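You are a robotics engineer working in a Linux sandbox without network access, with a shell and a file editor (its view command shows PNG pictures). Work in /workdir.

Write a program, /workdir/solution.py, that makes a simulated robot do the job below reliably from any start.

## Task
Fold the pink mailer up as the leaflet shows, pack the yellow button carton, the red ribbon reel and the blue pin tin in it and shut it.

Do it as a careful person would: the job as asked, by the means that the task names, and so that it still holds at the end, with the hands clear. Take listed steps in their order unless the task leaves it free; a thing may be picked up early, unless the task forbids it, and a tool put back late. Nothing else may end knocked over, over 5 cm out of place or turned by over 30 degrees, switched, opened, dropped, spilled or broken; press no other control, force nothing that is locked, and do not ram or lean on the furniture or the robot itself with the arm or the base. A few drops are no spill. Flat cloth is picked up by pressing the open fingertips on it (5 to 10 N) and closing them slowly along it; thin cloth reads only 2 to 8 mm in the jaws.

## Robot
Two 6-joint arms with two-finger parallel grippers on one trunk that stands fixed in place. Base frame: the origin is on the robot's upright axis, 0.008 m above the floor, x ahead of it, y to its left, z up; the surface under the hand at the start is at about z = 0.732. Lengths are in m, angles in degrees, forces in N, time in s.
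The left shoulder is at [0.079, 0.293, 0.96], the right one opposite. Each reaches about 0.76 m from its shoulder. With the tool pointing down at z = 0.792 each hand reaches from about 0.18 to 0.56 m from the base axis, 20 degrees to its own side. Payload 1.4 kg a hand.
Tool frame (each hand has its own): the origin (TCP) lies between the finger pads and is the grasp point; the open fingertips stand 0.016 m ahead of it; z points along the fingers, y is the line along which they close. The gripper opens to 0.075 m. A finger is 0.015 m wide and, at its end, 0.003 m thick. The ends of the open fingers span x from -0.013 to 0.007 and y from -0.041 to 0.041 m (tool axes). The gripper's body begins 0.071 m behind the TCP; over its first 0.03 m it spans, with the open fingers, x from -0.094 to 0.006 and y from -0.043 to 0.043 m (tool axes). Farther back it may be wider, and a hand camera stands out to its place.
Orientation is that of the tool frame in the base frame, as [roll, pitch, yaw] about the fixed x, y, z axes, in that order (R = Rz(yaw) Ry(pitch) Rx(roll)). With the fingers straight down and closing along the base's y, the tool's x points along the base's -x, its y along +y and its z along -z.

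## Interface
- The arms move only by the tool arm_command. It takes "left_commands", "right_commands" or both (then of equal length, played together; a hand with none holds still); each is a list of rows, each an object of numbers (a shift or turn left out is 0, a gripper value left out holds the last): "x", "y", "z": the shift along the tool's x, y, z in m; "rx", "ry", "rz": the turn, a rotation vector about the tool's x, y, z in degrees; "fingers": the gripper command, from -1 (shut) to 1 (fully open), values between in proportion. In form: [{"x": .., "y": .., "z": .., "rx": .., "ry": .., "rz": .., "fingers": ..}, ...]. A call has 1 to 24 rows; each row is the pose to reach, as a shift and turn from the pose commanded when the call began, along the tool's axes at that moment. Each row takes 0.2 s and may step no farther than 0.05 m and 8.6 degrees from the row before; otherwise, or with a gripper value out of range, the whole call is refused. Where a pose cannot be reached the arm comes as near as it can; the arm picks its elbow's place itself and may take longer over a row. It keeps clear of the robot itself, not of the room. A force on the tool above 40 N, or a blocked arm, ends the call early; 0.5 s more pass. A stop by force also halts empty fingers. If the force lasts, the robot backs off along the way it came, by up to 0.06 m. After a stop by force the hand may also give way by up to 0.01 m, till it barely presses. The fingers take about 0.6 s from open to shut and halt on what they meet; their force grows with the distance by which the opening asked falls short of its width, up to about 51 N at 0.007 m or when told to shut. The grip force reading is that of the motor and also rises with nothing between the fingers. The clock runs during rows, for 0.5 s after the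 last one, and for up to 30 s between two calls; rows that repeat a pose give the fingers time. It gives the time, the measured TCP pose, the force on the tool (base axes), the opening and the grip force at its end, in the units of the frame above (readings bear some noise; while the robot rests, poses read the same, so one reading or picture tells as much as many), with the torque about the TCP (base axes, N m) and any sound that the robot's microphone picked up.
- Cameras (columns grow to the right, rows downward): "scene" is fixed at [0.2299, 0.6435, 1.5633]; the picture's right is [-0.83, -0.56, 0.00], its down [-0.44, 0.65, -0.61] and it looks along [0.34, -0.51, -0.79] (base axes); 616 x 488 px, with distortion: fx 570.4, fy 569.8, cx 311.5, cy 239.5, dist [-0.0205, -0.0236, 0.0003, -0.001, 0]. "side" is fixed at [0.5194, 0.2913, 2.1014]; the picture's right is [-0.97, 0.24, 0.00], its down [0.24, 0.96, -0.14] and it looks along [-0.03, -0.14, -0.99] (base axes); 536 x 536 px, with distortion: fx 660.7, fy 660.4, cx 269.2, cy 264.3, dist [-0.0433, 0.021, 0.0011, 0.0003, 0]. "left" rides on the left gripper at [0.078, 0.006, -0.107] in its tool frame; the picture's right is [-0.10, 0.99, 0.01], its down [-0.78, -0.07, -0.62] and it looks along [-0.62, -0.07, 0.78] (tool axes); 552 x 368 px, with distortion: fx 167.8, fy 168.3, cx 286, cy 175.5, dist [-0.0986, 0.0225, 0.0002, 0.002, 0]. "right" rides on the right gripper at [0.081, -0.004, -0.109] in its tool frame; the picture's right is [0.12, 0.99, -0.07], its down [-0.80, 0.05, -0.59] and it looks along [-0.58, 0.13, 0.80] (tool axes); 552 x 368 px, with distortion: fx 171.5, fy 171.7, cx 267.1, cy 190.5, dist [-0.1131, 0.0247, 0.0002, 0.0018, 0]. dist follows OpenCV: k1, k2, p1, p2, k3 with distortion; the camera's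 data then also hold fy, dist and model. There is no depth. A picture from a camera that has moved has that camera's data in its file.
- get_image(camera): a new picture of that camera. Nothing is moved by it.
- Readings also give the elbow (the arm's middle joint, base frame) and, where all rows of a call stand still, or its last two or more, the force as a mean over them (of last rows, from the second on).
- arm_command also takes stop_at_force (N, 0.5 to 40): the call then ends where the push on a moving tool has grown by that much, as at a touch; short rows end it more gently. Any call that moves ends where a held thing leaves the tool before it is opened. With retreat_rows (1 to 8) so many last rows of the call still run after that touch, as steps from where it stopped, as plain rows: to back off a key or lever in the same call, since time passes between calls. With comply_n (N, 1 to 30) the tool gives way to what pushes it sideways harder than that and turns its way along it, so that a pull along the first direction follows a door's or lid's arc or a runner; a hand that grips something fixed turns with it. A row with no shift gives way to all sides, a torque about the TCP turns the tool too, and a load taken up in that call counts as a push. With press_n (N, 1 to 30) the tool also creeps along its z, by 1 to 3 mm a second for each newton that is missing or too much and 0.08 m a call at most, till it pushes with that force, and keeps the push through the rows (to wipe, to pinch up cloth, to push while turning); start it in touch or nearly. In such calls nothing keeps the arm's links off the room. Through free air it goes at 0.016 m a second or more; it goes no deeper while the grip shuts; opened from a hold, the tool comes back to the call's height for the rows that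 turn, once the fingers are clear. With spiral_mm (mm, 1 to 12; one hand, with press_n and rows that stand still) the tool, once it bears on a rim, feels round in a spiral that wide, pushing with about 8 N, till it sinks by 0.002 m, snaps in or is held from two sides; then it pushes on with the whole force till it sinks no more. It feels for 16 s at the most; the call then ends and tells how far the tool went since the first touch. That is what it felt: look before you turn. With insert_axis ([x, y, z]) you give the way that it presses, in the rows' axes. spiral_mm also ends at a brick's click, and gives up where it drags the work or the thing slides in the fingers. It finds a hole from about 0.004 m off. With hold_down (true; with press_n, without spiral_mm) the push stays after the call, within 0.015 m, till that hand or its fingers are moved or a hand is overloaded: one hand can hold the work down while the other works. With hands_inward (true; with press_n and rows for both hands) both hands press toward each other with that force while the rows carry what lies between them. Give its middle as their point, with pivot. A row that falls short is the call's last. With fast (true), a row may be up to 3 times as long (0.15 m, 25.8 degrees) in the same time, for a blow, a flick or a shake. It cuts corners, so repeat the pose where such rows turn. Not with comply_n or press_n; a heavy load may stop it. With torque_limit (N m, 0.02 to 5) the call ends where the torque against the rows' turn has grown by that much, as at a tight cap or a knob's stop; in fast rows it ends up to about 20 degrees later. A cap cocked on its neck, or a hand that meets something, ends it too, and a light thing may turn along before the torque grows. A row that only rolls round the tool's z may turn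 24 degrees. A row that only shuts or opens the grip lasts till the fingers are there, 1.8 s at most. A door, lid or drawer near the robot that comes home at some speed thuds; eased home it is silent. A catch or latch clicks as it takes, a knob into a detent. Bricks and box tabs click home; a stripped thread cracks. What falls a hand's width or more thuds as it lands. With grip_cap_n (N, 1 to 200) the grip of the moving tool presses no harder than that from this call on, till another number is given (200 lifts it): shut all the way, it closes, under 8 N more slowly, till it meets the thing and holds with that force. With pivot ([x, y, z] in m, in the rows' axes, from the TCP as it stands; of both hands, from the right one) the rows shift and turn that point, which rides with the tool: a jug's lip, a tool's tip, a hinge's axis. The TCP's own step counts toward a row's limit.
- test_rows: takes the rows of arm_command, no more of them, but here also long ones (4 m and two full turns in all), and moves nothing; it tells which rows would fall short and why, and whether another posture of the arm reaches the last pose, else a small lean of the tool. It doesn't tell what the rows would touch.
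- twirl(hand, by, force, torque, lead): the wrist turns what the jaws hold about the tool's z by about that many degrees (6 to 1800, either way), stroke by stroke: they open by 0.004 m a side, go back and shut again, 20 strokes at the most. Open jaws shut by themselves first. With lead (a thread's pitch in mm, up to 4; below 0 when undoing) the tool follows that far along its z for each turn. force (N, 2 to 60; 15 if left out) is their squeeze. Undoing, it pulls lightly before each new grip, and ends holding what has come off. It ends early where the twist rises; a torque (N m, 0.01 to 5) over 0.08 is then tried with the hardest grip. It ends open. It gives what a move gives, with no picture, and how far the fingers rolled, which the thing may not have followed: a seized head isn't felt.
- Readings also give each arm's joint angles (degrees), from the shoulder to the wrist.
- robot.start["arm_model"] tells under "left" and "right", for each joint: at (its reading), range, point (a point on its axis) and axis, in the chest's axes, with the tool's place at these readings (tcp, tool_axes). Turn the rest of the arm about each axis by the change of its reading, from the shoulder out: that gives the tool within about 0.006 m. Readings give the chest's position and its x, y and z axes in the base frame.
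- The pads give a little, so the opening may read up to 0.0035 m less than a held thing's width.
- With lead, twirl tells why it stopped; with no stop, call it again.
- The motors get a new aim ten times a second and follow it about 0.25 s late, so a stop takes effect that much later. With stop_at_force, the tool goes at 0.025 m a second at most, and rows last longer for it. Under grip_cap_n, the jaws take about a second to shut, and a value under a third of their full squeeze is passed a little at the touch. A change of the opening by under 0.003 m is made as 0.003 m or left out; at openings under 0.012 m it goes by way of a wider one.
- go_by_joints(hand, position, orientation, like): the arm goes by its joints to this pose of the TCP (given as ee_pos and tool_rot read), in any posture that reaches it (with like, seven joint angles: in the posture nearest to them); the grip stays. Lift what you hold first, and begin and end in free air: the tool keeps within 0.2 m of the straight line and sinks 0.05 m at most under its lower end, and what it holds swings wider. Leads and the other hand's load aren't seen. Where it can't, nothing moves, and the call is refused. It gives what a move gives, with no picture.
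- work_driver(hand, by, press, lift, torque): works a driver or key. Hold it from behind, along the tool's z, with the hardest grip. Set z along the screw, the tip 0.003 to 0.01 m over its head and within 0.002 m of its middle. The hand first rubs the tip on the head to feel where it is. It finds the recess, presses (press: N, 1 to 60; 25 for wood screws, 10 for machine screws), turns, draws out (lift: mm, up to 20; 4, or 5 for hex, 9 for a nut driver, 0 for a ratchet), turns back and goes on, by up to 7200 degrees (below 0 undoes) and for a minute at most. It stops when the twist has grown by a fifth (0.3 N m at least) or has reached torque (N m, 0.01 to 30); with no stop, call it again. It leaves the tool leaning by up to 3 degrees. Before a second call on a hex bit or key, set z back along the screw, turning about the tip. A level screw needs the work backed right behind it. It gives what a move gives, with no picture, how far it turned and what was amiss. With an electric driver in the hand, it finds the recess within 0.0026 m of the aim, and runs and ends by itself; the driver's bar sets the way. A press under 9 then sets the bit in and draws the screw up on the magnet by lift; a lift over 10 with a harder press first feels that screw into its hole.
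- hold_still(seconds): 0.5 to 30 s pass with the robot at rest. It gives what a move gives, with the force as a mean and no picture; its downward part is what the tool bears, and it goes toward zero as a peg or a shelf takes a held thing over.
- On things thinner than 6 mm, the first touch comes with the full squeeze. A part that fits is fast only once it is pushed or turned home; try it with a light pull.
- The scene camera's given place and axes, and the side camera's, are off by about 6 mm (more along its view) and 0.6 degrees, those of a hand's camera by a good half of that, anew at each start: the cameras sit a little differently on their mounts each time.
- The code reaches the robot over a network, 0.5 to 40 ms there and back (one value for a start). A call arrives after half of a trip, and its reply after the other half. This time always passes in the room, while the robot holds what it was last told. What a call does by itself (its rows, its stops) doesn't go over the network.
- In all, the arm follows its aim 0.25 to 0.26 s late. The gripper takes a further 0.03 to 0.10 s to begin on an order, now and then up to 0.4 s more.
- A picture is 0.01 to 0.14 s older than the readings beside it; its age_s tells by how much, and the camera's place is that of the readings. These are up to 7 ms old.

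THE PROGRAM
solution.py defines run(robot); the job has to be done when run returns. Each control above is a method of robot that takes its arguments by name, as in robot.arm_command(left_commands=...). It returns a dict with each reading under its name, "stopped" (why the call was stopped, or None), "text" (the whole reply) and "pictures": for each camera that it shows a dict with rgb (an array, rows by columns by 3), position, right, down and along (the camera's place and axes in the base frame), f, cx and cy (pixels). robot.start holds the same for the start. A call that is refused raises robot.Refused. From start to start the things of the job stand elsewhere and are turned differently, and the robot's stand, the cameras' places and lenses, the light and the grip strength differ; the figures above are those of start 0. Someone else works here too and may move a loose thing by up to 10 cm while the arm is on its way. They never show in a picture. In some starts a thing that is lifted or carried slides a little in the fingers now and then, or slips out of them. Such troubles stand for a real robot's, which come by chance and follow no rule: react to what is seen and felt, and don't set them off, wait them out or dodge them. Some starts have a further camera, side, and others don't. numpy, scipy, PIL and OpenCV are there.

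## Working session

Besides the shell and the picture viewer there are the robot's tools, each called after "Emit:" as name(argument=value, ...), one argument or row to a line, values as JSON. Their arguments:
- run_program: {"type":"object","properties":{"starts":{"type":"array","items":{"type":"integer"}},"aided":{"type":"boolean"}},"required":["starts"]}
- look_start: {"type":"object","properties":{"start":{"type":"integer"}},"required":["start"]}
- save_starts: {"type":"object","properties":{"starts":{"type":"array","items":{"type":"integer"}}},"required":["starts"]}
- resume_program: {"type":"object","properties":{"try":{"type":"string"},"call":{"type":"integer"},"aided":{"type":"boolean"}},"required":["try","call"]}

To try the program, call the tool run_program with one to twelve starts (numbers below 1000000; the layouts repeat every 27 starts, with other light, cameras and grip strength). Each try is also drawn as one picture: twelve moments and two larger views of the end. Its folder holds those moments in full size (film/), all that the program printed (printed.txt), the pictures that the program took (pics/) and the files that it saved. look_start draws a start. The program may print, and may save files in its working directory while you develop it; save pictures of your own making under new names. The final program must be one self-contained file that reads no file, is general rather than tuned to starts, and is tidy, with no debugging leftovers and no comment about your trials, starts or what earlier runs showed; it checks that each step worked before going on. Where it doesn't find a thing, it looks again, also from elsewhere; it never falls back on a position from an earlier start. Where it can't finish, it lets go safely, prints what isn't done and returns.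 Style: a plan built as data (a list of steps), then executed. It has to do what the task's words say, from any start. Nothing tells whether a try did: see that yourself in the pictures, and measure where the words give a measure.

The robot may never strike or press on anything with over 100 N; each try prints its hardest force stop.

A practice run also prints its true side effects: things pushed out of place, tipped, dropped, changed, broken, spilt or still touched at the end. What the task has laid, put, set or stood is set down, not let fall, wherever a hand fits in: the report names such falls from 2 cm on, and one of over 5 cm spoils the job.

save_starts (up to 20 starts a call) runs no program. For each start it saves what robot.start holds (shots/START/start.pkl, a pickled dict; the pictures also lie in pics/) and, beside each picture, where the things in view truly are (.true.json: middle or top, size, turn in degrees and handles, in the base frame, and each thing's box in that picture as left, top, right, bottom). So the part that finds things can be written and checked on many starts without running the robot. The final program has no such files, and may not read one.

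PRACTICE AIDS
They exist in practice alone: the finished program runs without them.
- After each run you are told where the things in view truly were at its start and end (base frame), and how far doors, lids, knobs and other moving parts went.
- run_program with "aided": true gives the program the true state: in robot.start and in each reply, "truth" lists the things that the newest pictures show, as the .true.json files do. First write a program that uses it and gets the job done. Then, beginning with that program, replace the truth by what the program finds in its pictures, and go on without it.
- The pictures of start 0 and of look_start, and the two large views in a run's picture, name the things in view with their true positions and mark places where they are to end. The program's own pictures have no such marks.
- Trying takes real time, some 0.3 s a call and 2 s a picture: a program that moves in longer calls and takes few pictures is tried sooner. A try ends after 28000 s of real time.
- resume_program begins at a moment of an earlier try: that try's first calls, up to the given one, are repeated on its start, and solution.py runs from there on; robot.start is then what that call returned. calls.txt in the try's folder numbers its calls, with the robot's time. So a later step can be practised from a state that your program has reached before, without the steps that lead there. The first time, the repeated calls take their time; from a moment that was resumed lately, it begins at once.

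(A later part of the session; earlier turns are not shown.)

```bash
cd /workdir; sed -n 520,1010p solution.py
```

```text
    cell = max(1.2 / view.picture['f'], np.sqrt(np.ptp(flat, axis=0).prod() / 5000))
    grid = np.stack(np.meshgrid(*(np.arange(c.min(), c.max() + 3 * cell, cell) - cell for c in flat.T)), -1)
    points = (view.eye + norm(rays.mean(0)) * (ahead + grid @ plane)).reshape(-1, 3)
    colour, plain = (part.reshape(grid.shape[:2] + part.shape[1:]) for part in view.colours(points))
    pink, square = pinkness(colour, (-.07, 0)), np.ones((3, 3))
    unprinted = cv2.morphologyEx(colour @ (-.6, 0, 1), cv2.MORPH_CLOSE, square, iterations=2)
    step = cv2.morphologyEx(unprinted, cv2.MORPH_GRADIENT, square)
    other = (1 - pink) * (1 - greyness(colour))
    area = plain * (pink - other - .2 * (1 - pink))
    edge = plain * cv2.erode(1 - other, square) * 2 * (ramp(step, .02, .07) - .4)
    drawn = np.float32([trial.first_hit(view.eye, points).reshape(pink.shape) for trial in trials])
    area *= cv2.dilate(drawn.min(0), square, iterations=2) < 0
    return np.array([area[panels >= 0].sum() + edge[cv2.morphologyEx(panels, cv2.MORPH_GRADIENT, square) > 0].sum()
                     for panels in drawn])


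def scan_place(mailer, views, reach, swing):
    """The mailer shifted and turned to where it covers the most pink."""
    panel = BLANK.panel[::7]
    shape = replace(mailer, origin=0 * Z, yaw=0).place(panel, (BLANK.point - 5 * BLANK.normal)[::7])
    steps = np.arange(-reach, reach + 1, 12)
    origins = mailer.origin + np.array(list(product(steps, steps, [0])))
    best = []
    for yaw in mailer.yaw + np.arange(-swing, swing + 1, 6):
        points = origins[:, None] + shape @ rot(Z, yaw).T
        score = 0
        for view in views:
            pixels = view.project(points)
            colour = view.sample(pixels)
            cover = np.maximum(pinkness(colour), .6 * greyness(colour))
            score = score + np.where(view.shows(pixels), cover, .6).sum(1)
        best.append((score.max(), yaw, origins[score.argmax()]))
    _, yaw, origin = max(best, key=lambda trial: trial[0])
    return replace(mailer, origin=origin, yaw=yaw)


# ---------------------------------------------------------------- moving a hand

ROW_TIME = .2
ROW_KEYS = ('x', 'y', 'z', 'rx', 'ry', 'rz', 'fingers')
TRUNK = np.array([(x, y, 832, 20) for x in (110, 150) for y in range(-400, 401, 25)])


def leaning(yaw, pitch, lean):
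    """Tool axes. At yaw 0 the jaws close along v and the camera is toward the robot; at yaw -90
    it is outward. Pitch tips the wrist toward the robot, lean tips it outward."""
    return rot(Y, -pitch) @ rot(X, -lean) @ rot(Z, yaw) @ np.diag([-1, 1, -1])


@dataclass(eq=False)
class Way:
    """A pose of the fingertips, their gap, and the force (N) and torque (N m) to exert there."""
    place: tuple
    axes: np.ndarray
    gap: float = 0
    force: tuple = (0, 0, 0)
    torque: tuple = (0, 0, 0)

    def but(self, shift=0, **changes):
        return replace(self, place=np.add(self.place, shift), **changes)

    def back(self, distance):
        """Drawn back along the fingers, exerting nothing."""
        return Way(self.place - distance * self.axes[:, 2], self.axes, self.gap)

    def turned(self, by, about):
        return replace(self, place=about + rotation(by) @ (self.place - about), axes=rotation(by) @ self.axes)


def one_finger(place, axes, gap, toward, force=0 * Z, torque=0 * Z):
    """The pose with one fingertip at the place and the other on the given side of it."""
    half = np.sign(axes[:, 1] @ toward) * axes[:, 1] * gap / 2
    return Way(place + half, axes, gap, force, cross(force, half) / 1000 + torque)


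PARK = Way((0, 190, 130), leaning(0, 20, 20))


class Hand(Arm):
    """Drives a soft arm: the joints are sent past their aim by as much as they will lag."""

    def __init__(self, job, side):
        super().__init__(job.robot.start, side)
        self.job, self.side, self.sign = job, side, 1 if side == 'left' else -1
        self.mirror = np.diag([1, self.sign, 1])
        self.sent, self.in_step = tool_pose(job.robot.start, side), True
        self.goal, self.readings, self.gap, self.width = self.home, self.home, 75, 75
        self.running, self.load, self.bias = np.zeros((3, 6))
        self.holding = None

    @property
    def other(self):
        return self.job.hands[OTHER[self.side]]

    @property
    def angles(self):
        return self.readings + self.errors['play'] * self.running

    @property
    def lag(self):
        return norm(self.true(self.goal)[0] - self.true(self.angles)[0])

    @property
    def frame(self):
        return rot(Z, self.job.frame.yaw) @ self.mirror

    def in_room(self, way):
        return self.job.frame.origin + self.frame @ way.place, self.frame @ way.axes @ self.mirror

    def from_room(self, tip, axes, gap=0):
        return Way((tip - self.job.frame.origin) @ self.frame, self.frame.T @ axes @ self.mirror, gap)

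    def here(self):
        return self.from_room(*self.true(self.goal)[:2], self.gap)

    def posture(self, way):
        """The joint angles that come nearest to a pose, and by how much they miss it."""
        tip, axes = self.in_room(way)
        starts = (np.r_[self.home[:5], roll] for roll in (0, -90, 90))
        return min((self.solve(tip, axes, start) for start in starts), key=lambda found: found[1])

    def rows(self, track):
        """The command for a track of (joint angles, gap, further angles that bear the load)."""
        start, start_axes = self.sent
        rows = []
        for (goal, self.gap, self.load), (coming, _, _) in zip(track, track[1:] + track[-1:]):
            self.running, self.goal = np.clip(self.running + (goal - self.goal) / .15, -1, 1), goal
            haste = (coming - goal) * (0, 0, 0, .8, .6, .6)
            aim = goal + self.load + self.lead(goal, self.running) + haste
            tip, axes, _, _ = self.chain(np.clip(aim, *self.limits + [[.5], [-.5]]))
            self.sent = tip - TIP * axes[:, 2], axes
            row = np.r_[(self.sent[0] - start) @ start_axes / 1000, turn(start_axes.T @ axes),
                        np.clip(self.gap / 37.5 - 1, -1, 1)]
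            rows.append(dict(zip(ROW_KEYS, row.tolist())))
        return rows

    def reach(self, tip, axes, angles):
        angles, miss = self.solve(tip, axes, angles)
        if miss > 10:
            raise OutOfReach(f'the {self.side} hand cannot reach that far')
        return angles

    def bearing(self, way, angles):
        """How far the joints must be sent past their aim to exert a pose's force and torque."""
        tip, _, pivots, spindles = self.true(angles)
        moments = cross(tip - pivots, self.frame @ way.force) / 1000 + self.sign * self.frame @ way.torque
        return dot(moments, spindles) / STIFFNESS + self.bias

    def track(self, ways, speed=50, spin=35, keep=False):
        """Straight lines through the poses. keep: the bias that was learnt goes on."""
        self.bias = self.bias * keep
        (tip, axes, _, _), angles, gap, load = self.true(self.goal), self.goal, self.gap, self.load
        track = []
        for way in ways:
            end, end_axes = self.in_room(way)
            swing = turn(end_axes @ axes.T)
            time = max(norm(end - tip) / speed, norm(swing) / spin, abs(way.gap - gap) / 100,
                       abs(self.reach(end, end_axes, angles) - angles)[2] / 40,
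                       norm(self.bearing(way, angles) - load) / 45)
            shares = np.linspace(0, 1, int(time / ROW_TIME) + 2)[1:]
            path = [angles := self.reach(tip + s * (end - tip), rotation(s * swing) @ axes, angles)
                    for s in shares]
            end_load = self.bearing(way, angles)
            track += [(step, gap + s * (way.gap - gap), load + s * (end_load - load))
                      for step, s in zip(path, shares)]
            tip, axes, gap, load = end, end_axes, way.gap, end_load
        return track

    def go(self, *ways, grip=None, **how):
        self.job.play({self: self.track(ways, **how)}, grip)

    def swing(self, way):
        """Through free air to a pose, curving round the mailer, the other arm and the trunk."""
        (tip, axes), start = self.in_room(way), self.true(self.goal)[0]
        change = self.reach(tip, axes, self.posture(way)[0]) - self.goal
        rods = self.other.rods(self.other.angles, self.other.width)
        balls = np.vstack([TRUNK, self.job.mailer.balls()] + [
            np.c_[rods[:, :3] * s + rods[:, 3:6] * (1 - s), rods[:, 6]] for s in np.linspace(0, 1, 6)])

        def path(bulge, shares):
            for s in shares:
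                angles = self.goal + s * change
                place = start + s * (tip - start) + np.sin(np.pi * s) * self.frame @ bulge
                yield self.solve(place, self.true(angles)[1], angles)[0]

        def risk(bulge):
            return norm(bulge) + sum(max(0, 25 - clearance(self.rods(angles, way.gap), balls)) ** 2
                                     for angles in path(bulge, np.arange(.1, 1, .115)))

        bulge = 0 * Z if risk(0 * Z) < 50 else min(product((0, -50), (0, 60), (0, 60)), key=risk)
        count = max(*abs(change) / (6, 6, 6, 7, 7, 9), norm(tip - start) / 35) + norm(bulge) / 25 + 3
        shares = (1 - np.cos(np.linspace(0, np.pi, int(count))[1:])) / 2
        self.bias = 0 * self.bias
        self.job.play({self: [(angles, self.gap + s * (way.gap - self.gap), (1 - s) * self.load)
                              for angles, s in zip(path(bulge, shares), shares)]})

    def creep(self, way):
        """Comes to a pose with every joint running one way, and takes out the lag on the way."""
        end = self.reach(*self.in_room(way), self.goal)
        change, run_up = end - self.goal, np.array([.4, .4, .4, .8, .8, .8])
        far = end - np.sign(change) * np.maximum(abs(change), 2.5 * run_up)
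        near = end - np.sign(change) * np.maximum(.35 * abs(change), run_up)
        path = np.r_[np.linspace(self.goal, far, 3)[1:], np.linspace(far, near, 6)[1:]]
        self.job.play({self: [(angles, way.gap, 0 * end) for angles in path]})
        self.bias = np.clip(self.goal - self.angles, -2 * run_up, 2 * run_up)
        self.job.play({self: [(near + s * (end - near), way.gap, s * self.bias) for s in (.25, .5, .75, 1)]})

    def follow(self, ways, limit=12, within=5, grip=None):
        """Goes from pose to pose against a load, leaning in by as much as the fingertips lag."""
        for way in ways:
            for _ in range(4):
                self.go(way, speed=60, keep=True, grip=grip)
                lag, (tip, _, pivots, spindles) = self.goal - self.angles, self.true(self.angles)
                give = np.hstack([cross(spindles, tip - pivots), 50 * spindles]) / 1000 / STIFFNESS[:, None]
                if norm(np.linalg.lstsq(give, self.load + lag, rcond=.02)[0][:3]) > limit:
                    raise Trouble(f'the {self.side} hand is caught on something')
                self.bias = self.bias + .6 * lag
                if self.lag < within:
                    break
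                self.running = np.clip(self.running + lag / .3, -1, 1)

    def press(self, way, force):
        self.go(way, *(way.but(force=-share * force * Z) for share in (.3, .65, 1)))
        self.running = 0 * self.running
        self.job.play({self: [(self.goal, self.gap, self.load)]})

    def park(self):
        if norm(self.here().place - PARK.place) > 15:
            self.swing(PARK)
        if not self.in_step:
            self.job.take(self.job.robot.go_by_joints(
                hand=self.side, position=(self.sent[0] / 1000).tolist(),
                orientation=Rotation.from_matrix(self.sent[1]).as_euler('xyz', degrees=True).tolist()))
            self.in_step = True

    def let_go(self):
        """Stops pushing, opens the jaws unless they are shut on nothing, backs off and parks."""
        self.goal, self.load = self.angles, self.goal + self.load - self.angles
        here = self.here()
        free = here.but(gap=min(self.width + 30, 75) if self.width > 1 else 0)
        self.holding = None
        self.go(here, here, free)
        with suppress(OutOfReach):
            self.go(free.back(50).but(50 * Z), speed=100)
        self.park()


# ---------------------------------------------------------------- the robot and what it knows

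class Job:
    """Both hands, the cameras, and the mailer as it was last seen."""

    def __init__(self, robot):
        self.robot = robot
        self.hands = {side: Hand(self, side) for side in HANDS}
        self.poses = {name: pose_of(picture) for name, picture in robot.start['pictures'].items()}
        self.casts = dict.fromkeys(self.poses, 0)
        self.mailer = self.frame = self.spot = self.table = None
        self.loose = set()      # the creases that are broken in and free to swing
        self.fallen = set()     # the things that have slipped, and are to be set down anew
        self.clicks = 0         # heard since a side wall was last raised
        self.misses = 0         # the failed tries of the step at hand

    def take(self, reply):
        for side, hand in self.hands.items():
            hand.readings = np.array(reply[f'{side}_joint angles'])[JOINTS]
            hand.width = 1000 * reply[f'{side}_grip_width']
        self.clicks += str(reply.get('heard')).count('click')
        return reply

    def wait(self, seconds):
        self.take(self.robot.hold_still(seconds=seconds))

    def command(self, tracks, grip):
        before = {hand: dict(vars(hand)) for hand in tracks}
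        rows = {f'{hand.side}_commands': hand.rows(track) for hand, track in tracks.items()}
        try:
            if 'fall short' in (verdict := self.robot.test_rows(**rows)['text']):
                raise Trouble(verdict)
            return self.take(self.robot.arm_command(**rows, fast=True, **{'grip_cap_n': grip} if grip else {}))
        except (Trouble, self.robot.Refused) as refusal:
            for hand, state in before.items():
                vars(hand).update(state)
            raise OutOfReach(str(refusal)) from refusal

    def play(self, tracks, grip=None):
        """Runs the hands' tracks together."""
        count, done = max(map(len, tracks.values())), 0
        tracks = {hand: track + track[-1:] * (count - len(track)) for hand, track in tracks.items()}
        while done < count:
            reply = self.command({hand: track[done:done + 24] for hand, track in tracks.items()}, grip)
            stopped = reply['stopped'] or ''
            halted = [hand for side, hand in self.hands.items()
                      if stopped or f'{side} hand out of reach' in reply['text']]
            for hand in halted:
                tracks.setdefault(hand, [(hand.goal, hand.gap, hand.load)] * count)
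                hand.sent, hand.in_step = tool_pose(reply, hand.side), False
                hand.goal, hand.load = hand.angles, 0 * hand.load
            if 'left the tool' in stopped:
                done, count = done + int(stopped.split()[3]) - 1, count + 1
                for track in tracks.values():
                    angles, gap, load = track[done]
                    track.insert(done, (angles, gap, load / 2))
            elif halted or max(hand.lag for hand in tracks) > 35:
                raise Trouble(stopped or 'a hand was held up on its way')
            else:
                done += 24

    def view(self, name, slack=None):
        picture = self.robot.get_image(camera=name)['pictures'][name]
        rods = np.vstack([hand.rods(hand.angles, hand.width)[2 * (side == name):]
                          for side, hand in self.hands.items()])
        if name in self.hands:
            pose, usual = self.hands[name].camera(self.hands[name].angles), (.4, 1.2)
        else:
            pose, usual = self.poses[name], (.02, .3)
        return View(picture, pose, slack or usual, rods, self.casts[name])

    def expect(self, folds):
        self.mailer = self.mailer.folded(folds)
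        self.loose |= set(folds)

    def settle(self, folds):
        self.mailer = self.mailer.folded(folds)
        self.loose -= set(folds)

    def look(self, *in_doubt):
        """Finds the mailer anew, and tries all angles for the folds that are in doubt."""
        views = [self.view(name) for name in self.poses]
        slack = np.r_[10, 10, 5, [4 * (name in self.loose) for name in self.mailer.folds]]

        def recognise(mailer):
            mailer, quality, _ = fit(mailer, views, slack, (16, 10, 6, 4, 2))
            for name in in_doubt:
                mailer, quality, _ = fit(scan_fold(mailer, views, name), views, slack, (10, 6, 4, 2))
            return mailer, quality

        found = recognise(self.mailer)
        if found[1] < .6:
            found = max(found, recognise(scan_place(self.mailer, views, 120, 36)), key=lambda f: f[1])
        if found[1] < .35:
            raise Trouble('the mailer is not in sight')
        self.mailer = self.frame = found[0]
        return views

    def check(self, margin=12):
        """Looks once more just before a touch, in case the mailer has been moved."""
        before = self.frame
        self.look()
        if self.frame.apart(before) > margin:
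            raise Trouble('the mailer has been moved')


# ---------------------------------------------------------------- getting to know the place

FIRST_GUESS = Mailer(np.array([400., 130., 740.]), 0)

# Poses like those of the work, from which a hand's camera sights the blank: u, v, w, yaw, pitch, lean.
SIGHTS = [(0, 130, 190, 0, 0, 0), (-10, 90, 110, 0, 25, 0), (0, 140, 95, 0, 20, 38),
          (-50, 120, 100, 55, 10, 30), (60, 110, 100, 60, -5, 30), (20, 80, 130, 70, 25, 50),
          (90, 40, 150, 0, 25, 40), (30, 20, 100, 0, 0, 35), (-30, 20, 130, -90, -15, 25),
          (-50, 40, 100, -90, 0, 8), (60, 90, 100, -90, 5, 0), (50, 100, 110, -70, 45, 0),
          (40, 60, 170, -90, 50, 50), (0, 0, 120, -90, 10, 55), (-60, 30, 95, -90, 20, 35),
          (-20, 150, 130, -45, 10, 10)]
FAR_SIGHTS = {'left': [],
              'right': [(150, 260, 120, -30, 35, 0), (60, 330, 100, 50, 20, 0), (0, 300, 130, 0, 10, 0)]}


def find_blank(job):
    """Finds the flat blank. From here on it is the measure of the room, and of the colours."""
    views = [job.view(name, (4, 10) if name in HANDS else (.6, 8)) for name in job.poses]
    guess = scan_place(FIRST_GUESS, views, 180, 66)
    mailer, quality, _ = fit(guess, views, np.r_[30, 30, 10, np.zeros(16)], (40, 30, 20, 12, 8, 4, 2))
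    if quality < .5:
        job.frame = FIRST_GUESS
        raise Trouble('the blank is not in sight')
    job.mailer = job.frame = mailer
    points = mailer.place(BLANK.panel_at(BLANK.inside), BLANK.inside)
    for name, view in zip(job.poses, views):
        colour, plain = view.colours(points)
        if plain.sum() > 15:
            job.casts[name] = .7 * (np.median(colour[plain], axis=0) - (.25, .08, 0)) * (1, 1, 0)


def sight(job, name, slack):
    """A view with its camera's pose taken from the blank, and how firm that is; None if in doubt."""
    view = job.view(name, slack)
    _, quality, firm = fit(job.mailer, [view], np.zeros(19), (40, 28, 18, 10, 6, 4, 2, 2))
    return view, firm if quality > .6 else None


def calibrate(job):
    """Learns where the hands and all cameras truly are, and where the table is free."""
    find_blank(job)
    blank, views = job.mailer, []
    job.frame = Mailer(np.clip(blank.origin, (370, 60, 0), (410, 120, np.inf)), 0)
    for hand in reversed(job.hands.values()):
        hand.swing(PARK.but((0, 50, 60)))
    for side, hand in job.hands.items():
        sights, poses = [], SIGHTS + FAR_SIGHTS[side]
        for pose in poses:
            hand.swing(Way(pose[:3], leaning(*pose[3:]), 75))
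            view, firm = sight(job, side, (4, 20))
            if firm is not None:
                doubt = np.linalg.inv(firm + .01 * np.eye(6)) + np.diag(np.repeat([.18, .7], 3) ** 2)
                weights = np.linalg.cholesky(np.linalg.inv(doubt)).T
                sights.append((hand.readings, hand.running, view.axes, view.eye, weights))
                views.append(view)
                hand.calibrate(sights)
        if len(sights) < len(poses) / 2 or hand.calibrate(sights) > 2:
            raise Trouble(f'what the {side} camera saw does not agree')
        hand.swing(PARK.but((0, 50, 60)))
    for name in job.poses.keys() - HANDS:
        view, firm = sight(job, name, (.8, 12))
        if firm is None:
            del job.poses[name]
        else:
            job.poses[name] = view.axes, view.eye
            views.append(view)
    job.table, job.frame = Table(blank, views), blank
    job.check(4)


class Table:
    """Maps of how far each place is from the table's front edge, from the things that stand on it,
    and from these together with what juts out from them at the height of a hand's body."""
    CELL, CORNER, SIZE = 6, np.array([100, -450]), (130, 190)

    def __init__(self, blank, views):
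        cells = np.indices(self.SIZE).reshape(2, -1).T * self.CELL + self.CORNER
        points = np.c_[cells, np.full(len(cells), blank.origin[2])]
        under = BLANK.panel_at((points - blank.origin) @ rot(Z, blank.yaw)) < 255
        colour, plain = map(np.array, zip(*(view.colours(points) for view in views)))
        hue = np.ma.median(np.ma.array(colour[..., :2], mask=np.dstack([~plain] * 2)), axis=0).filled(1)
        usual = np.median(hue[self.grown(under, 4).ravel() & ~under], axis=0)

        def like_top(hue):
            return (norm(hue - usual, axis=1) < .2) & (hue @ usual > .62 * usual @ usual)

        bare = self.grown(~self.grown(~like_top(hue), 1), 1)
        solid = self.grown(~self.grown(self.grown(under, 1) | bare, 1), 2)
        _, parts = cv2.connectedComponents(np.uint8(~solid))
        free = self.grown(parts == self.at(parts, blank.origin), 1)
        hull = cv2.convexHull(cv2.findNonZero(np.uint8(free & bare)))
        top = cv2.fillConvexPoly(np.zeros(self.SIZE, np.uint8), hull, 1)
        x, y = cells.T.reshape(2, *self.SIZE)
        beside = abs(y[0] - blank.origin[1]) < 200
        self.to_edge = x - np.polyval(np.polyfit(y[0, beside], x[top.argmax(0), 0][beside], 1), y)
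        self.to_things = self.depth(free | (self.to_edge < 20))
        seen_through = sum(plain & like_top(colour[:, :2])
                           for colour, plain in (view.colours(points + 110 * Z) for view in views))
        jutting = self.grown(~self.grown(seen_through > 0, 1), 1) & (self.to_things < 70)
        self.to_eaves = self.depth((self.to_things > 0) & ~jutting)

    def grown(self, cells, count):
        return cv2.dilate(np.uint8(cells).reshape(self.SIZE), np.ones((3, 3)), iterations=count) > 0

    def depth(self, cells):
        """How far inside the cells each place is; below 0 outside them."""
        inside, outside = (cv2.distanceTransform(np.uint8(part), cv2.DIST_L2, 5) for part in (cells, ~cells))
        return self.CELL * (inside - outside - cells + .5)

    def at(self, cells, points):
        index = np.clip((points[..., :2] - self.CORNER) / self.CELL + .5, 0, np.subtract(self.SIZE, 1))
        return cells[tuple(np.moveaxis(index.astype(int), -1, 0))]

    def best_spot(self, mailer, needs):
        """Where the mailer stands on the table, clear of all else, and meets the needs best."""
        shape = replace(mailer, origin=0 * Z, yaw=0).balls()[:, :3]
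        base, shape = shape[(abs(shape) < (125, 95, 3)).all(1)], shape[shape[:, 2] < 80]
        room, headroom = np.array(needs.room), np.reshape(needs.headroom, (-1, 3))

        def gaps(chart, points, spot):
            return self.at(chart, points @ rot(Z, spot[2]).T + spot)

        def cost(spot):
            x, y, yaw = spot
            halfway = np.add(spot, (*mailer.origin[:2], mailer.yaw)) / 2
            clear = gaps(self.to_things, shape, spot).min()
            lacks = np.r_[(20 - clear) / 4, 6 - clear, (6 - gaps(self.to_things, shape, halfway).min()) / 2,
                          (4 - gaps(self.to_edge, base, spot).min()) / 2,
                          (needs.least_x + needs.span * abs(np.radians(yaw)) - x) / 2,
                          (room[:, 2] - gaps(self.to_things, room, spot)) / 6,
                          (headroom[:, 2] - gaps(self.to_eaves, headroom, spot)) / 8]
            return norm(np.r_[(x - 385) / 10, (y - needs.y) / 30, (yaw - y / 25) / 3, np.maximum(lacks, 0)])

        x, y, yaw = min(product(range(350, 471, 6), range(0, 281, 7), range(-12, 28, 3)), key=cost)
        return replace(mailer, origin=np.array([x, y, mailer.origin[2]]), yaw=yaw)


@dataclass
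```

```bash
cd /workdir; sed -n 1010,1475p solution.py
```

```text
@dataclass
class Needs:
    """What a stage of the work asks of the mailer's place: the least x (also span to either side),
    the best y, and circles (u, v, radius) that the hands need free, on the table and higher up."""
    least_x: float
    y: float
    room: list
    headroom: list = ()
    span: float = 0


FOR_FRONT_WALL = Needs(382, 90, [(0, 160, 60)])
FOR_BACK_WALL = Needs(350, 90, [(-59, 200, 60), (100, -205, 25)])
FOR_EARS = Needs(365, 90, [(-35, 230, 72), (110, 225, 72)], [(235, 140, 30), (170, 245, 40)], span=156)
FOR_SIDE_WALL = {'right': Needs(376, 100, [(-12, -235, 40), (-59, 200, 70)]),
                 'left': Needs(376, 130, [(-90, 310, 65), (20, 310, 65), (-59, -170, 30)])}
FOR_PACKING = Needs(376, 20, [(-45, -80, 65), (45, -80, 70), (-59, 200, 60),
                              *((u, -160, 20) for u in (110, 160, 210, 260))])
FOR_LID = Needs(382, 20, [(0, 200, 80), (140, 120, 60)], [(165, 285, 40), (210, 140, 15)])


def reaching(hand, place):
    """Shut fingertips at a place in the mailer's frame, leaning as that distance asks."""
    tip = hand.job.frame.origin + hand.frame @ place
    x, y, _ = tip - hand.pivots[0]
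    pitch = interp(np.hypot(x, y), (180, 380, 670), (-18, 10, 44))
    return hand.from_room(tip, rot(Z, np.degrees(np.arctan2(y, x))) @ leaning(0, pitch, 0))


def slide_blank(job):
    """Slides the blank to the best spot with a fingertip on each side flap."""
    blank, hands = job.mailer, job.hands.values()
    spot = job.spot = job.table.best_spot(blank, FOR_FRONT_WALL)

    def both(height, push=0):
        job.play({hand: hand.track([reaching(hand, (0, 135, height)).but(force=-push * Z)]) for hand in hands})

    if blank.apart(spot) < 25:
        return
    for hand in hands:
        hand.swing(reaching(hand, (0, 135, 35)))
    job.check()
    both(0)
    both(0, 7)
    ways = {hand: [] for hand in hands}
    for share in np.linspace(0, 1, int(blank.apart(spot) / 20) + 2):
        job.frame = Mailer(blank.origin + share * (spot.origin - blank.origin),
                           blank.yaw + share * (spot.yaw - blank.yaw))
        for hand in hands:
            ways[hand].append(hand.in_room(reaching(hand, (0, 135, 0))))
    for hand in hands:
        path = [hand.from_room(*pose) for pose in ways[hand]]
        ways[hand] = [b.but(force=2.8 * unit(b.place - a.place) - 7 * Z) for a, b in zip(path, path[1:])]
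    job.play({hand: hand.track(ways[hand], speed=35) for hand in hands})
    both(0)
    both(40)
    job.mailer = spot
    job.look()
    if job.mailer.apart(spot) > 25:
        return 'the blank did not slide all the way'


# ---------------------------------------------------------------- holding the mailer

ON_BASE = Way((30, 15, 1), leaning(0, 0, 35))
ON_FLAP = Way((0, 128, 1), leaning(0, 10, 38))
ON_BACK = Way((100, 50, 1), leaning(-90, 10, 38))
ON_RIDGE = Way((-10, 87, 67), leaning(55, 18, 7))
CLAMP = Way((-59, 38, 30), leaning(-90, 0, 43))


def hold(hand, way):
    """Holds the mailer down with the fingertips, or by its front wall; with None, lets go of it."""
    if way is ON_FLAP and hand.job.mailer.folds[f'{hand.side} outer'] > 80:
        way = ON_RIDGE
    if hand.holding is way:
        return
    if hand.holding:
        hand.let_go()
        hand.job.look()
    if way is CLAMP:
        around = way.but(interp(hand.job.mailer.folds['front'], (50, 90), (-28, -6)) * X, gap=50)
        hand.swing(around.back(50).but(40 * Z))
        hand.job.check()
        hand.go(around, speed=80)
        hand.go(way.but(gap=12), way, grip=25)
        if not 1 < hand.width < 8:
            raise Trouble('the front wall is not between the fingers')
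        hand.press(way, 12)
        hand.job.expect({'front': 90})
    elif way:
        hand.swing(way.back(70))
        hand.job.check()
        hand.go(way.back(15), speed=120)
        hand.press(way, 20)
    if way:
        hand.holding = way
        hand.job.check(25)


def make_room(hand, needs):
    """The other hand moves the mailer by its front wall to where the next stage goes best."""
    job = hand.job
    job.mailer = job.frame = job.spot = job.table.best_spot(job.mailer, needs)
    hand.other.go(CLAMP.but(Z), speed=40, spin=15)
    hand.other.press(CLAMP, 12)
    job.look()


# ---------------------------------------------------------------- front wall, back wall and ears

SETTING_TIME = 5    # a crease takes its set while it is held overfolded


def lift_front(hand):
    """One finger stands inside the front crease while the other hooks the flat wall's edge up."""
    def at(height, tilt=-4.5, gap=75, push=0, twist=0):
        axes = rot(Y, tilt) @ leaning(-90, 0, 8)
        return one_finger(np.array([-52, v, height]), axes, gap, -X, -push * Z, twist * Y)

    job = hand.job
    v = -50 if job.frame.origin[1] > 150 else 50
    to_edge = job.table.at(job.table.to_edge, job.frame.origin + hand.frame @ (-122, v, 0))
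    hand.swing(at(48))
    if job.misses and job.mailer.folds['front'] < 3 and abs(to_edge) < 18:
        # The finger hooks the table's edge, unless the wall juts out past that.
        drawn = at(0).but(-16 * X)
        hand.go(at(0), at(0, push=10), drawn.but(force=(-5, 0, -10)), drawn, at(48))
        job.look()
    job.check()
    hand.go(at(22))
    hand.creep(at(1))
    hand.running = 0 * hand.running
    hand.go(*(at(0, push=24 * share, twist=-.45 * share) for share in (.2, .55, 1)), keep=True)
    hand.go(at(0, gap=66, push=24, twist=-.45).but(gap=54), keep=True, grip=15)
    hand.go(*(at(1 + tilt / 25, tilt, 66 - tilt / 15, 24 - tilt / 8, .3).but(gap=54)
              for tilt in (8, 18, 28, 38)), keep=True, speed=200, spin=50)
    if hand.width > 56:
        job.wait(2)
    hand.go(at(2, 22, 62, 10).but(gap=54), at(2, 22, 75, 3), at(25, 22), at(60, 0), speed=60)
    job.expect({'front': 0})
    job.look('front')


def fold_front(hand):
    """Gets a finger under the front wall's lifted edge and sweeps the wall well past upright."""
    def at(u, w, gap=68, force=0 * Z):
        return one_finger(np.array([u, 25, w]), leaning(-90, min(20, room + (u + 130) / 3), 30), gap, X, force)

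    def on_wall(radius, angle, inward=0, push=0, deep=0):
        u, _, w = -59 * X + rot(Y, angle) @ (-radius, 0, -1) + deep * np.array([.34, 0, -.94])
        return at(u, w, 40, rot(Y, angle) @ (inward, 0, push))

    for room in 20, 15, 10, 5, 0:    # the pitch for which the robot's trunk leaves room
        with suppress(OutOfReach):
            hand.swing(at(-130, 50))
            hand.go(at(-130, 20), at(-128, 4))
            break
    else:
        raise Trouble('there is no room for the hand before the front wall')
    hand.follow([on_wall(62, angle, 2, 2.5, 13) for angle in range(22, 71, 12)]
                + [on_wall(48, angle, 0, 4) for angle in range(85, 131, 15)])
    hand.follow([on_wall(48, 142, 0, 5)], within=2.5)
    hand.job.wait(SETTING_TIME)
    hand.go(*(on_wall(48, angle) for angle in (130, 110, 90)), at(-75, 46), at(-80, 90), speed=70)
    hand.park()
    hand.job.expect({'front': 82})
    hand.job.look('front')


def lift_back(hand):
    """Pins the back wall while the other hand raises the base, so that the crease takes a set."""
    def raised(angle, pull=0):
        return CLAMP.turned(angle / 4 * Y, -59 * X).but(118 * (X - rot(Y, angle) @ X), force=pull * rot(Y, angle) @ Z)

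    clamp = hand.other
    clamp.go(CLAMP, raised(hand.job.mailer.folds['back']), grip=45)
    hold(hand, ON_BACK)
    clamp.go(*(raised(angle, 1.5) for angle in range(10, 71, 10)), speed=70)
    hand.job.wait(SETTING_TIME)
    clamp.go(*(raised(angle) for angle in (58, 47, 36)), speed=70)
    hand.let_go()
    clamp.go(*(raised(angle) for angle in (22, 10)))
    clamp.press(CLAMP, 12)
    hand.job.expect({'back': 33, 'lid': 0})
    hand.job.look('back')


def behind_lid(angle, radius, v=58, push=0, above=0):
    """A fingertip behind the back wall or the lid, while these stand at the given angle."""
    place = 59 * X + rot(Y, -angle) @ (radius, v, above + interp(angle, (20, 90), (-25, -3)))
    return Way(place, leaning(0, interp(angle, (20, 100), (25, 0)), 42), 0, push * rot(Y, -angle) @ Z)


def fold_back(hand):
    """Raises the back wall by the lid, and overfolds it from near its crease."""
    hand.job.look('back')
    now = hand.job.mailer.folds['back'] - 3
    steep = leaning(0, 20, 15)
    hand.swing(behind_lid(now, 196, 96, above=70).but(axes=steep))
    hand.go(behind_lid(now, 196, 96).but(axes=steep), behind_lid(now, 196, 76).but(axes=leaning(0, 22, 33)),
            behind_lid(now, 196),
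            *(behind_lid(angle, 206 - angle / 3, push=1.2) for angle in range(30, 91, 10) if angle > now),
            speed=80)
    hand.go(behind_lid(102, 165, 58, 1.5), behind_lid(115, 120, 58, 2), behind_lid(122, 80, 50, 3), speed=60)
    hand.go(behind_lid(130, 56, 30, 3))
    hand.follow([behind_lid(142, 55, 30, 5.5)], limit=18, within=4)
    hand.job.wait(6 * SETTING_TIME)
    hand.go(behind_lid(128, 55, 30), behind_lid(118, 90, 50), behind_lid(108, 150), behind_lid(95, 175),
            behind_lid(76, 175), behind_lid(70, 190, 190).but(axes=leaning(0, 18, 30)), speed=80)
    hand.park()
    hand.job.expect({'back': 84, 'lid': 0, 'left back ear': -10, 'right back ear': 0})
    hand.job.look('back')


def fold_ear(hand, wall):
    """Sweeps an ear inward round its upright crease."""
    rear, misses = 1 if wall == 'back' else -1, hand.job.misses

    def at(angle, push=0):
        swung = rot(Z, rear * angle)
        place = (61 * rear, 90, interp(angle, (0, 90), (14, 18))) + swung @ (3.5 * rear, 42, 0)
        yaw = interp(angle, (15, 120), (38 if wall == 'back' else 55, 70))
        pitch = interp(angle, (0, 70, 150), (-1, 4, 22) if wall == 'back' else (12 - 3 * misses, 4, -1))
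        lean = interp(angle, (0, 40), (25, 30)) if wall == 'back' else 30
        return Way(place, leaning(yaw, pitch, lean), 0, -push * rear * swung @ X)

    behind = at(0).but(24 * rear * X, axes=leaning(30, 2, 26) if wall == 'back' else at(0).axes)
    hand.swing(Way((0, 170, 80), leaning(50, 10, 24)))
    hand.go(Way((70 * rear, 166, 62), leaning(40, 0, 22)), behind.but((0, 24, 18)), behind, speed=90)
    hand.follow([at(angle, 1.1) for angle in range(0, 101, 20)], limit=9)
    hand.follow([at(angle, 1) for angle in (120, 138, 150)], limit=9, within=3)
    hand.job.wait(SETTING_TIME)
    hand.go(*(at(angle) for angle in (135, 115, 95, 80)), at(80).but((-5, 60, 40)), speed=70)
    hand.park()
    hand.job.expect({f'{hand.side} {wall} ear': 88})
    hand.job.look(wall, f'{hand.side} {wall} ear')


# ---------------------------------------------------------------- the side walls

def straighten_back(hand):
    """A back wall that leans lifts its ears into the roll's way; a push on the lid sets it upright."""
    now = hand.job.mailer.folds['back'] - 7
    hand.swing(behind_lid(now, 195, 170))
    hand.go(behind_lid(now, 195), behind_lid(85, 195, push=.5), behind_lid(98, 195, push=.5),
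            behind_lid(98, 195, push=.5), behind_lid(76, 195), behind_lid(76, 195, 170), speed=70)
    hand.park()
    hand.job.expect({'back': 84})
    hand.job.look()


def under_flap(outer, bend, push=0):
    """A finger behind the inner wall, with the outer wall raised and the inner one bent so far."""
    def toward(angle):
        return rot(X, angle) @ Y

    inner = outer + bend
    ridge = (-12, 93.3, 0) + 63.1 * toward(outer) + 6.6 * toward(outer + bend / 2)
    axes = leaning(0, 24, interp(inner, (60, 130, 200, 250), (40, 25, 15, 0)))
    at_edge = ridge + 60 * toward(inner) + 22 * axes[:, 2] * (0, 1, 1) - 9 * toward(140)
    on_face = ridge + 40 * toward(inner) - interp(inner, (150, 220), (4.5, 1.5)) * toward(inner + 90)
    place = np.maximum(at_edge + ramp(inner, 50, 80) * (on_face - at_edge), (-99, 0, 3))
    gap = interp(inner, (110, 170), (0, 72)) if inner < 190 else 95 - place[1] + interp(inner, (190, 230), (14, 0))
    return one_finger(place, axes, gap, Y, push * toward(inner + 90))


def raise_flat_side(hand):
    """The other hand tips the mailer sideways, so that a finger gets under the flap."""
    low = under_flap(10, 8)
    hand.swing(low.but((0, 30, 50)))
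    hand.other.go(CLAMP.turned(-8 * X, 100 * Y), speed=30, spin=10)
    hand.go(low.but((0, 28, 8)), low)
    hand.other.go(CLAMP, speed=30, spin=10)
    hand.other.press(CLAMP, 12)
    stages = (16, 16), (24, 24), (35, 30), (50, 34), (65, 36), (80, 40), (90, 48), (90, 65), (90, 80), (90, 95)
    hand.follow([under_flap(*stage, 1.5) for stage in stages], grip=45)


def raise_curled_side(hand):
    """A flap that has been rolled and has sprung back is raised by its outer wall."""
    def at(angle, push=0):
        lean, gap = (interp(angle, (50, 90), span) for span in ((42, 17), (72, 52)))
        place = (-12, 93.3, 0) + rot(X, angle) @ (0, 55, -3)
        return one_finger(place, leaning(0, 24, lean), gap, -Y, push * rot(X, angle) @ Z)

    now = hand.job.mailer.folds[f'{hand.side} outer']
    hand.swing(at(now - 14).but((0, 30, 55)))
    hand.go(at(now - 14).but((0, 20, 5)), at(now - 14))
    hand.follow([at(angle, 2) for angle in np.linspace(now, 90, 5)], grip=45)


def roll_side(hand):
    """Raises a side wall, rolls its inner half over the ears and works the tabs into their slots."""
    job, outer = hand.job, f'{hand.side} outer'

    def pinch(lean=0, twist=0, push=0, gap=0):
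        return Way((-8, 89.4 - .27 * lean, 32), leaning(0, 23.5, lean), gap, -push * Z, twist * X)

    def rolled(effort, share=1):
        return pinch(-min(effort, 9 + 5 * share), share * interp(effort, (0, 4, 24), (.6, 1.2, 2.4)), share * 12)

    def twist_in():
        """Twists ever harder, till a little past the clicks. Gives the last effort."""
        effort, last = 0, 20
        with suppress(OutOfReach):
            hand.go(rolled(0))
            while effort < last:
                clicked = job.clicks > 1
                hand.go(rolled(effort + 2), spin=10)
                effort += 2
                if job.clicks > 1 and not clicked:
                    last = effort + 4
        return effort

    if job.mailer.folds[outer] > 80:
        if job.clicks > 1:
            return None
        hand.swing(pinch(gap=50).but(60 * Z))
        hand.go(pinch(gap=50))
    else:
        if 'back' in job.loose:
            straighten_back(hand)
        (raise_flat_side if job.mailer.folds[outer] < 20 else raise_curled_side)(hand)
        job.clicks = 0
        hand.follow([under_flap(90, bend, 1.5) for bend in (110, 125, 140, 152)])
    hand.go(pinch(), pinch(), pinch(), grip=35)
    for rock, grip in (8, 35), (12, 26), (15, 19):    # the twist has to prise the jaws apart a little
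        hand.go(pinch(0, 0, 4), pinch(), grip=grip)
        if hand.width > 11.5:
            hand.go(pinch(rock, -rock / 10), pinch(rock, -rock / 10))
            hand.go(pinch())
        effort = twist_in()
        if job.clicks > 1:
            break
    job.wait(SETTING_TIME)
    for share in .65, .35, .1:
        hand.go(rolled(effort - 3, share), grip=grip * share)
    hand.go(rolled(effort - 3, 0).but(gap=36), pinch(gap=36), pinch(gap=36).but(60 * Z), speed=80, grip=35)
    hand.park()
    job.expect(dict(zip(side_folds(hand.side), (90, 85, 95) if job.clicks > 1 else (52, 40, 72))))
    job.look(outer)
    return None if job.clicks > 1 else 'the tabs did not click'


def lock_side(hand):
    """Presses on a side wall's ridge, so that its tabs are right home."""
    job, side = hand.job, hand.side
    hand.swing(ON_RIDGE.but(18 * Z))
    hand.creep(ON_RIDGE)
    for push in (12, 22, 28):
        hand.go(ON_RIDGE.but(-2 * Z, force=-push * Z), keep=True)
    hand.go(ON_RIDGE.but(force=-15 * Z), ON_RIDGE, ON_RIDGE.but(40 * Z))
    hand.park()
    job.settle({'front': 89, 'back': 88, f'{side} front ear': 90, f'{side} back ear': 90,
                **dict(zip(side_folds(side), ROLLED))})
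    job.look(f'{side} outer')


# ---------------------------------------------------------------- the things to pack

THICKNESS, BOARD = 16, 9
HOVER = 85      # the height at which a held thing clears the walls
ASIDE = 225     # the v at which the hand clears the lid
BLUSH = .08     # how much redder a thing looks between the pink walls
LOOK_IN = Way((-15, -45, 110), leaning(-90, 8, 10))


@dataclass(eq=False)
class Thing:
    """tint: how much a colour is its own. berth: u, v, and the hand's pitch and lean there."""
    name: str
    size: tuple
    tint: callable
    berth: tuple

    @property
    def round(self):
        return self.size[0] == self.size[1]


THINGS = [
    Thing('yellow button carton', (75, 49), lambda red, blue: ramp(-blue - 2 * abs(red - .03), .08, .35),
          (2, 45, 34, -10)),
    Thing('red ribbon reel', (46, 46), lambda red, blue: ramp(red + np.minimum(blue, 0), .35, .6),
          (24, -51, 39, 10)),
    Thing('blue pin tin', (46, 46), lambda red, blue: ramp(np.minimum(2.5 * blue, blue - red), .08, .35),
          (-14, -11, 26, 0))]


@dataclass
class Sighting:
    """How well a thing's outline fits, and where in the room its top is."""
    thing: Thing
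    score: float
    top: np.ndarray
    yaw: float

    def balls(self):
        ring = np.array([rot(Z, angle) @ X for angle in range(0, 360, 15)])
        if not self.thing.round:
            ring /= 1.2 * abs(ring).max(1)[:, None]
        ring = ring * (*np.divide(self.thing.size, 2) - 4, 0) @ rot(Z, self.yaw).T
        return np.c_[self.top - 7 * Z + np.r_[ring, ring[::3] / 2], np.full(32, 8)]


def match(mailer, thing, views, middle, cell, count, scales, yaws):
    """Where the thing's outline fits its colour best, on a grid round the middle."""
    def grid(count):
        return cell * np.moveaxis(np.mgrid[-count:count + 1, -count:count + 1, :1][..., 0], 0, -1)

    points, total, weight = (middle + grid(count)).reshape(-1, 3), 0, .03
    for view in views:
        colour, plain = view.colours(points)
        plain &= mailer.first_hit(view.eye, points, 1) < 0
        sharp = plain * (view.picture['f'] / norm(points - view.eye, axis=1)) ** 2
        tint = thing.tint(colour[:, 0] - BLUSH * mailer.holds(points), colour[:, 1])
        total, weight = total + sharp * tint, weight + sharp
    chart = cv2.morphologyEx((total / weight).reshape(2 * count + 1, -1), cv2.MORPH_CLOSE,
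                             cv2.getStructuringElement(cv2.MORPH_ELLIPSE, (12 // cell | 1,) * 2))
    found = []
    for size, yaw in product(np.outer(scales, thing.size), [0] if thing.round else yaws):
        near = (grid(54 // cell) @ rot(Z, yaw))[..., :2]
        beyond = norm(near, axis=-1) - size[0] / 2 if thing.round else (abs(near) - size / 2).max(-1)
        inside = ramp(beyond, cell / 2, -cell / 2)
        rim, around = inside * (beyond > -10), (1 - inside) * (beyond < 7)
        scores = cv2.filter2D(chart, -1, rim / rim.sum() - around / around.sum(), borderType=cv2.BORDER_CONSTANT)
        found.append(Sighting(thing, scores.max(), points[scores.argmax()], yaw))
    return max(found, key=lambda sighting: sighting.score)


def spot(job, thing, views):
    """Finds a thing on the table, on the board or in the mailer; None if it is not to be seen."""
    found = []
    for height in job.mailer.origin[2] + THICKNESS + np.array([0, BOARD - HALF_CARD]):
        rough = match(job.mailer, thing, views, (470, -70, height), 4, 89, [1], range(0, 180, 15))
        found.append(match(job.mailer, thing, views, rough.top, 1, 60, (.9, .97, 1.04, 1.11),
                           rough.yaw + np.arange(-12, 13, 3)))
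    low, high = found
    on_board = job.table.at(job.table.to_things, high.top) < 0 or high.score > low.score + .03
    best = high if on_board and not job.mailer.holds(low.top) else low
    return best if best.score > .33 else None


def take_stock(job):
    views = job.look()
    return {thing: seen for thing in THINGS if (seen := spot(job, thing, views))}


def seek(hand, thing):
    """Looks for the things, from elsewhere too till this one is seen."""
    for lookout in None, PARK.but((60, 90, 0), gap=75), LOOK_IN, PARK.but((-20, 160, 20)):
        if lookout:
            hand.swing(lookout)
        if thing in (stock := take_stock(hand.job)):
            return stock
    raise Trouble(f'the {thing.name} is not in sight')


def gripping(bottom, heading, pitch, lean, gap):
    """Jaws on both sides of a thing, with the fingers' lowest corner just above what it lies on."""
    axes = rot(Z, heading) @ leaning(0, pitch, lean)
    corner = max(-7 * axes[2, 0], 13 * axes[2, 0]) + 15 * abs(axes[2, 1])
    return Way(bottom + 3 * axes[:, 2] * (1, 1, 0) + (2 + corner) * Z, axes, gap)
```

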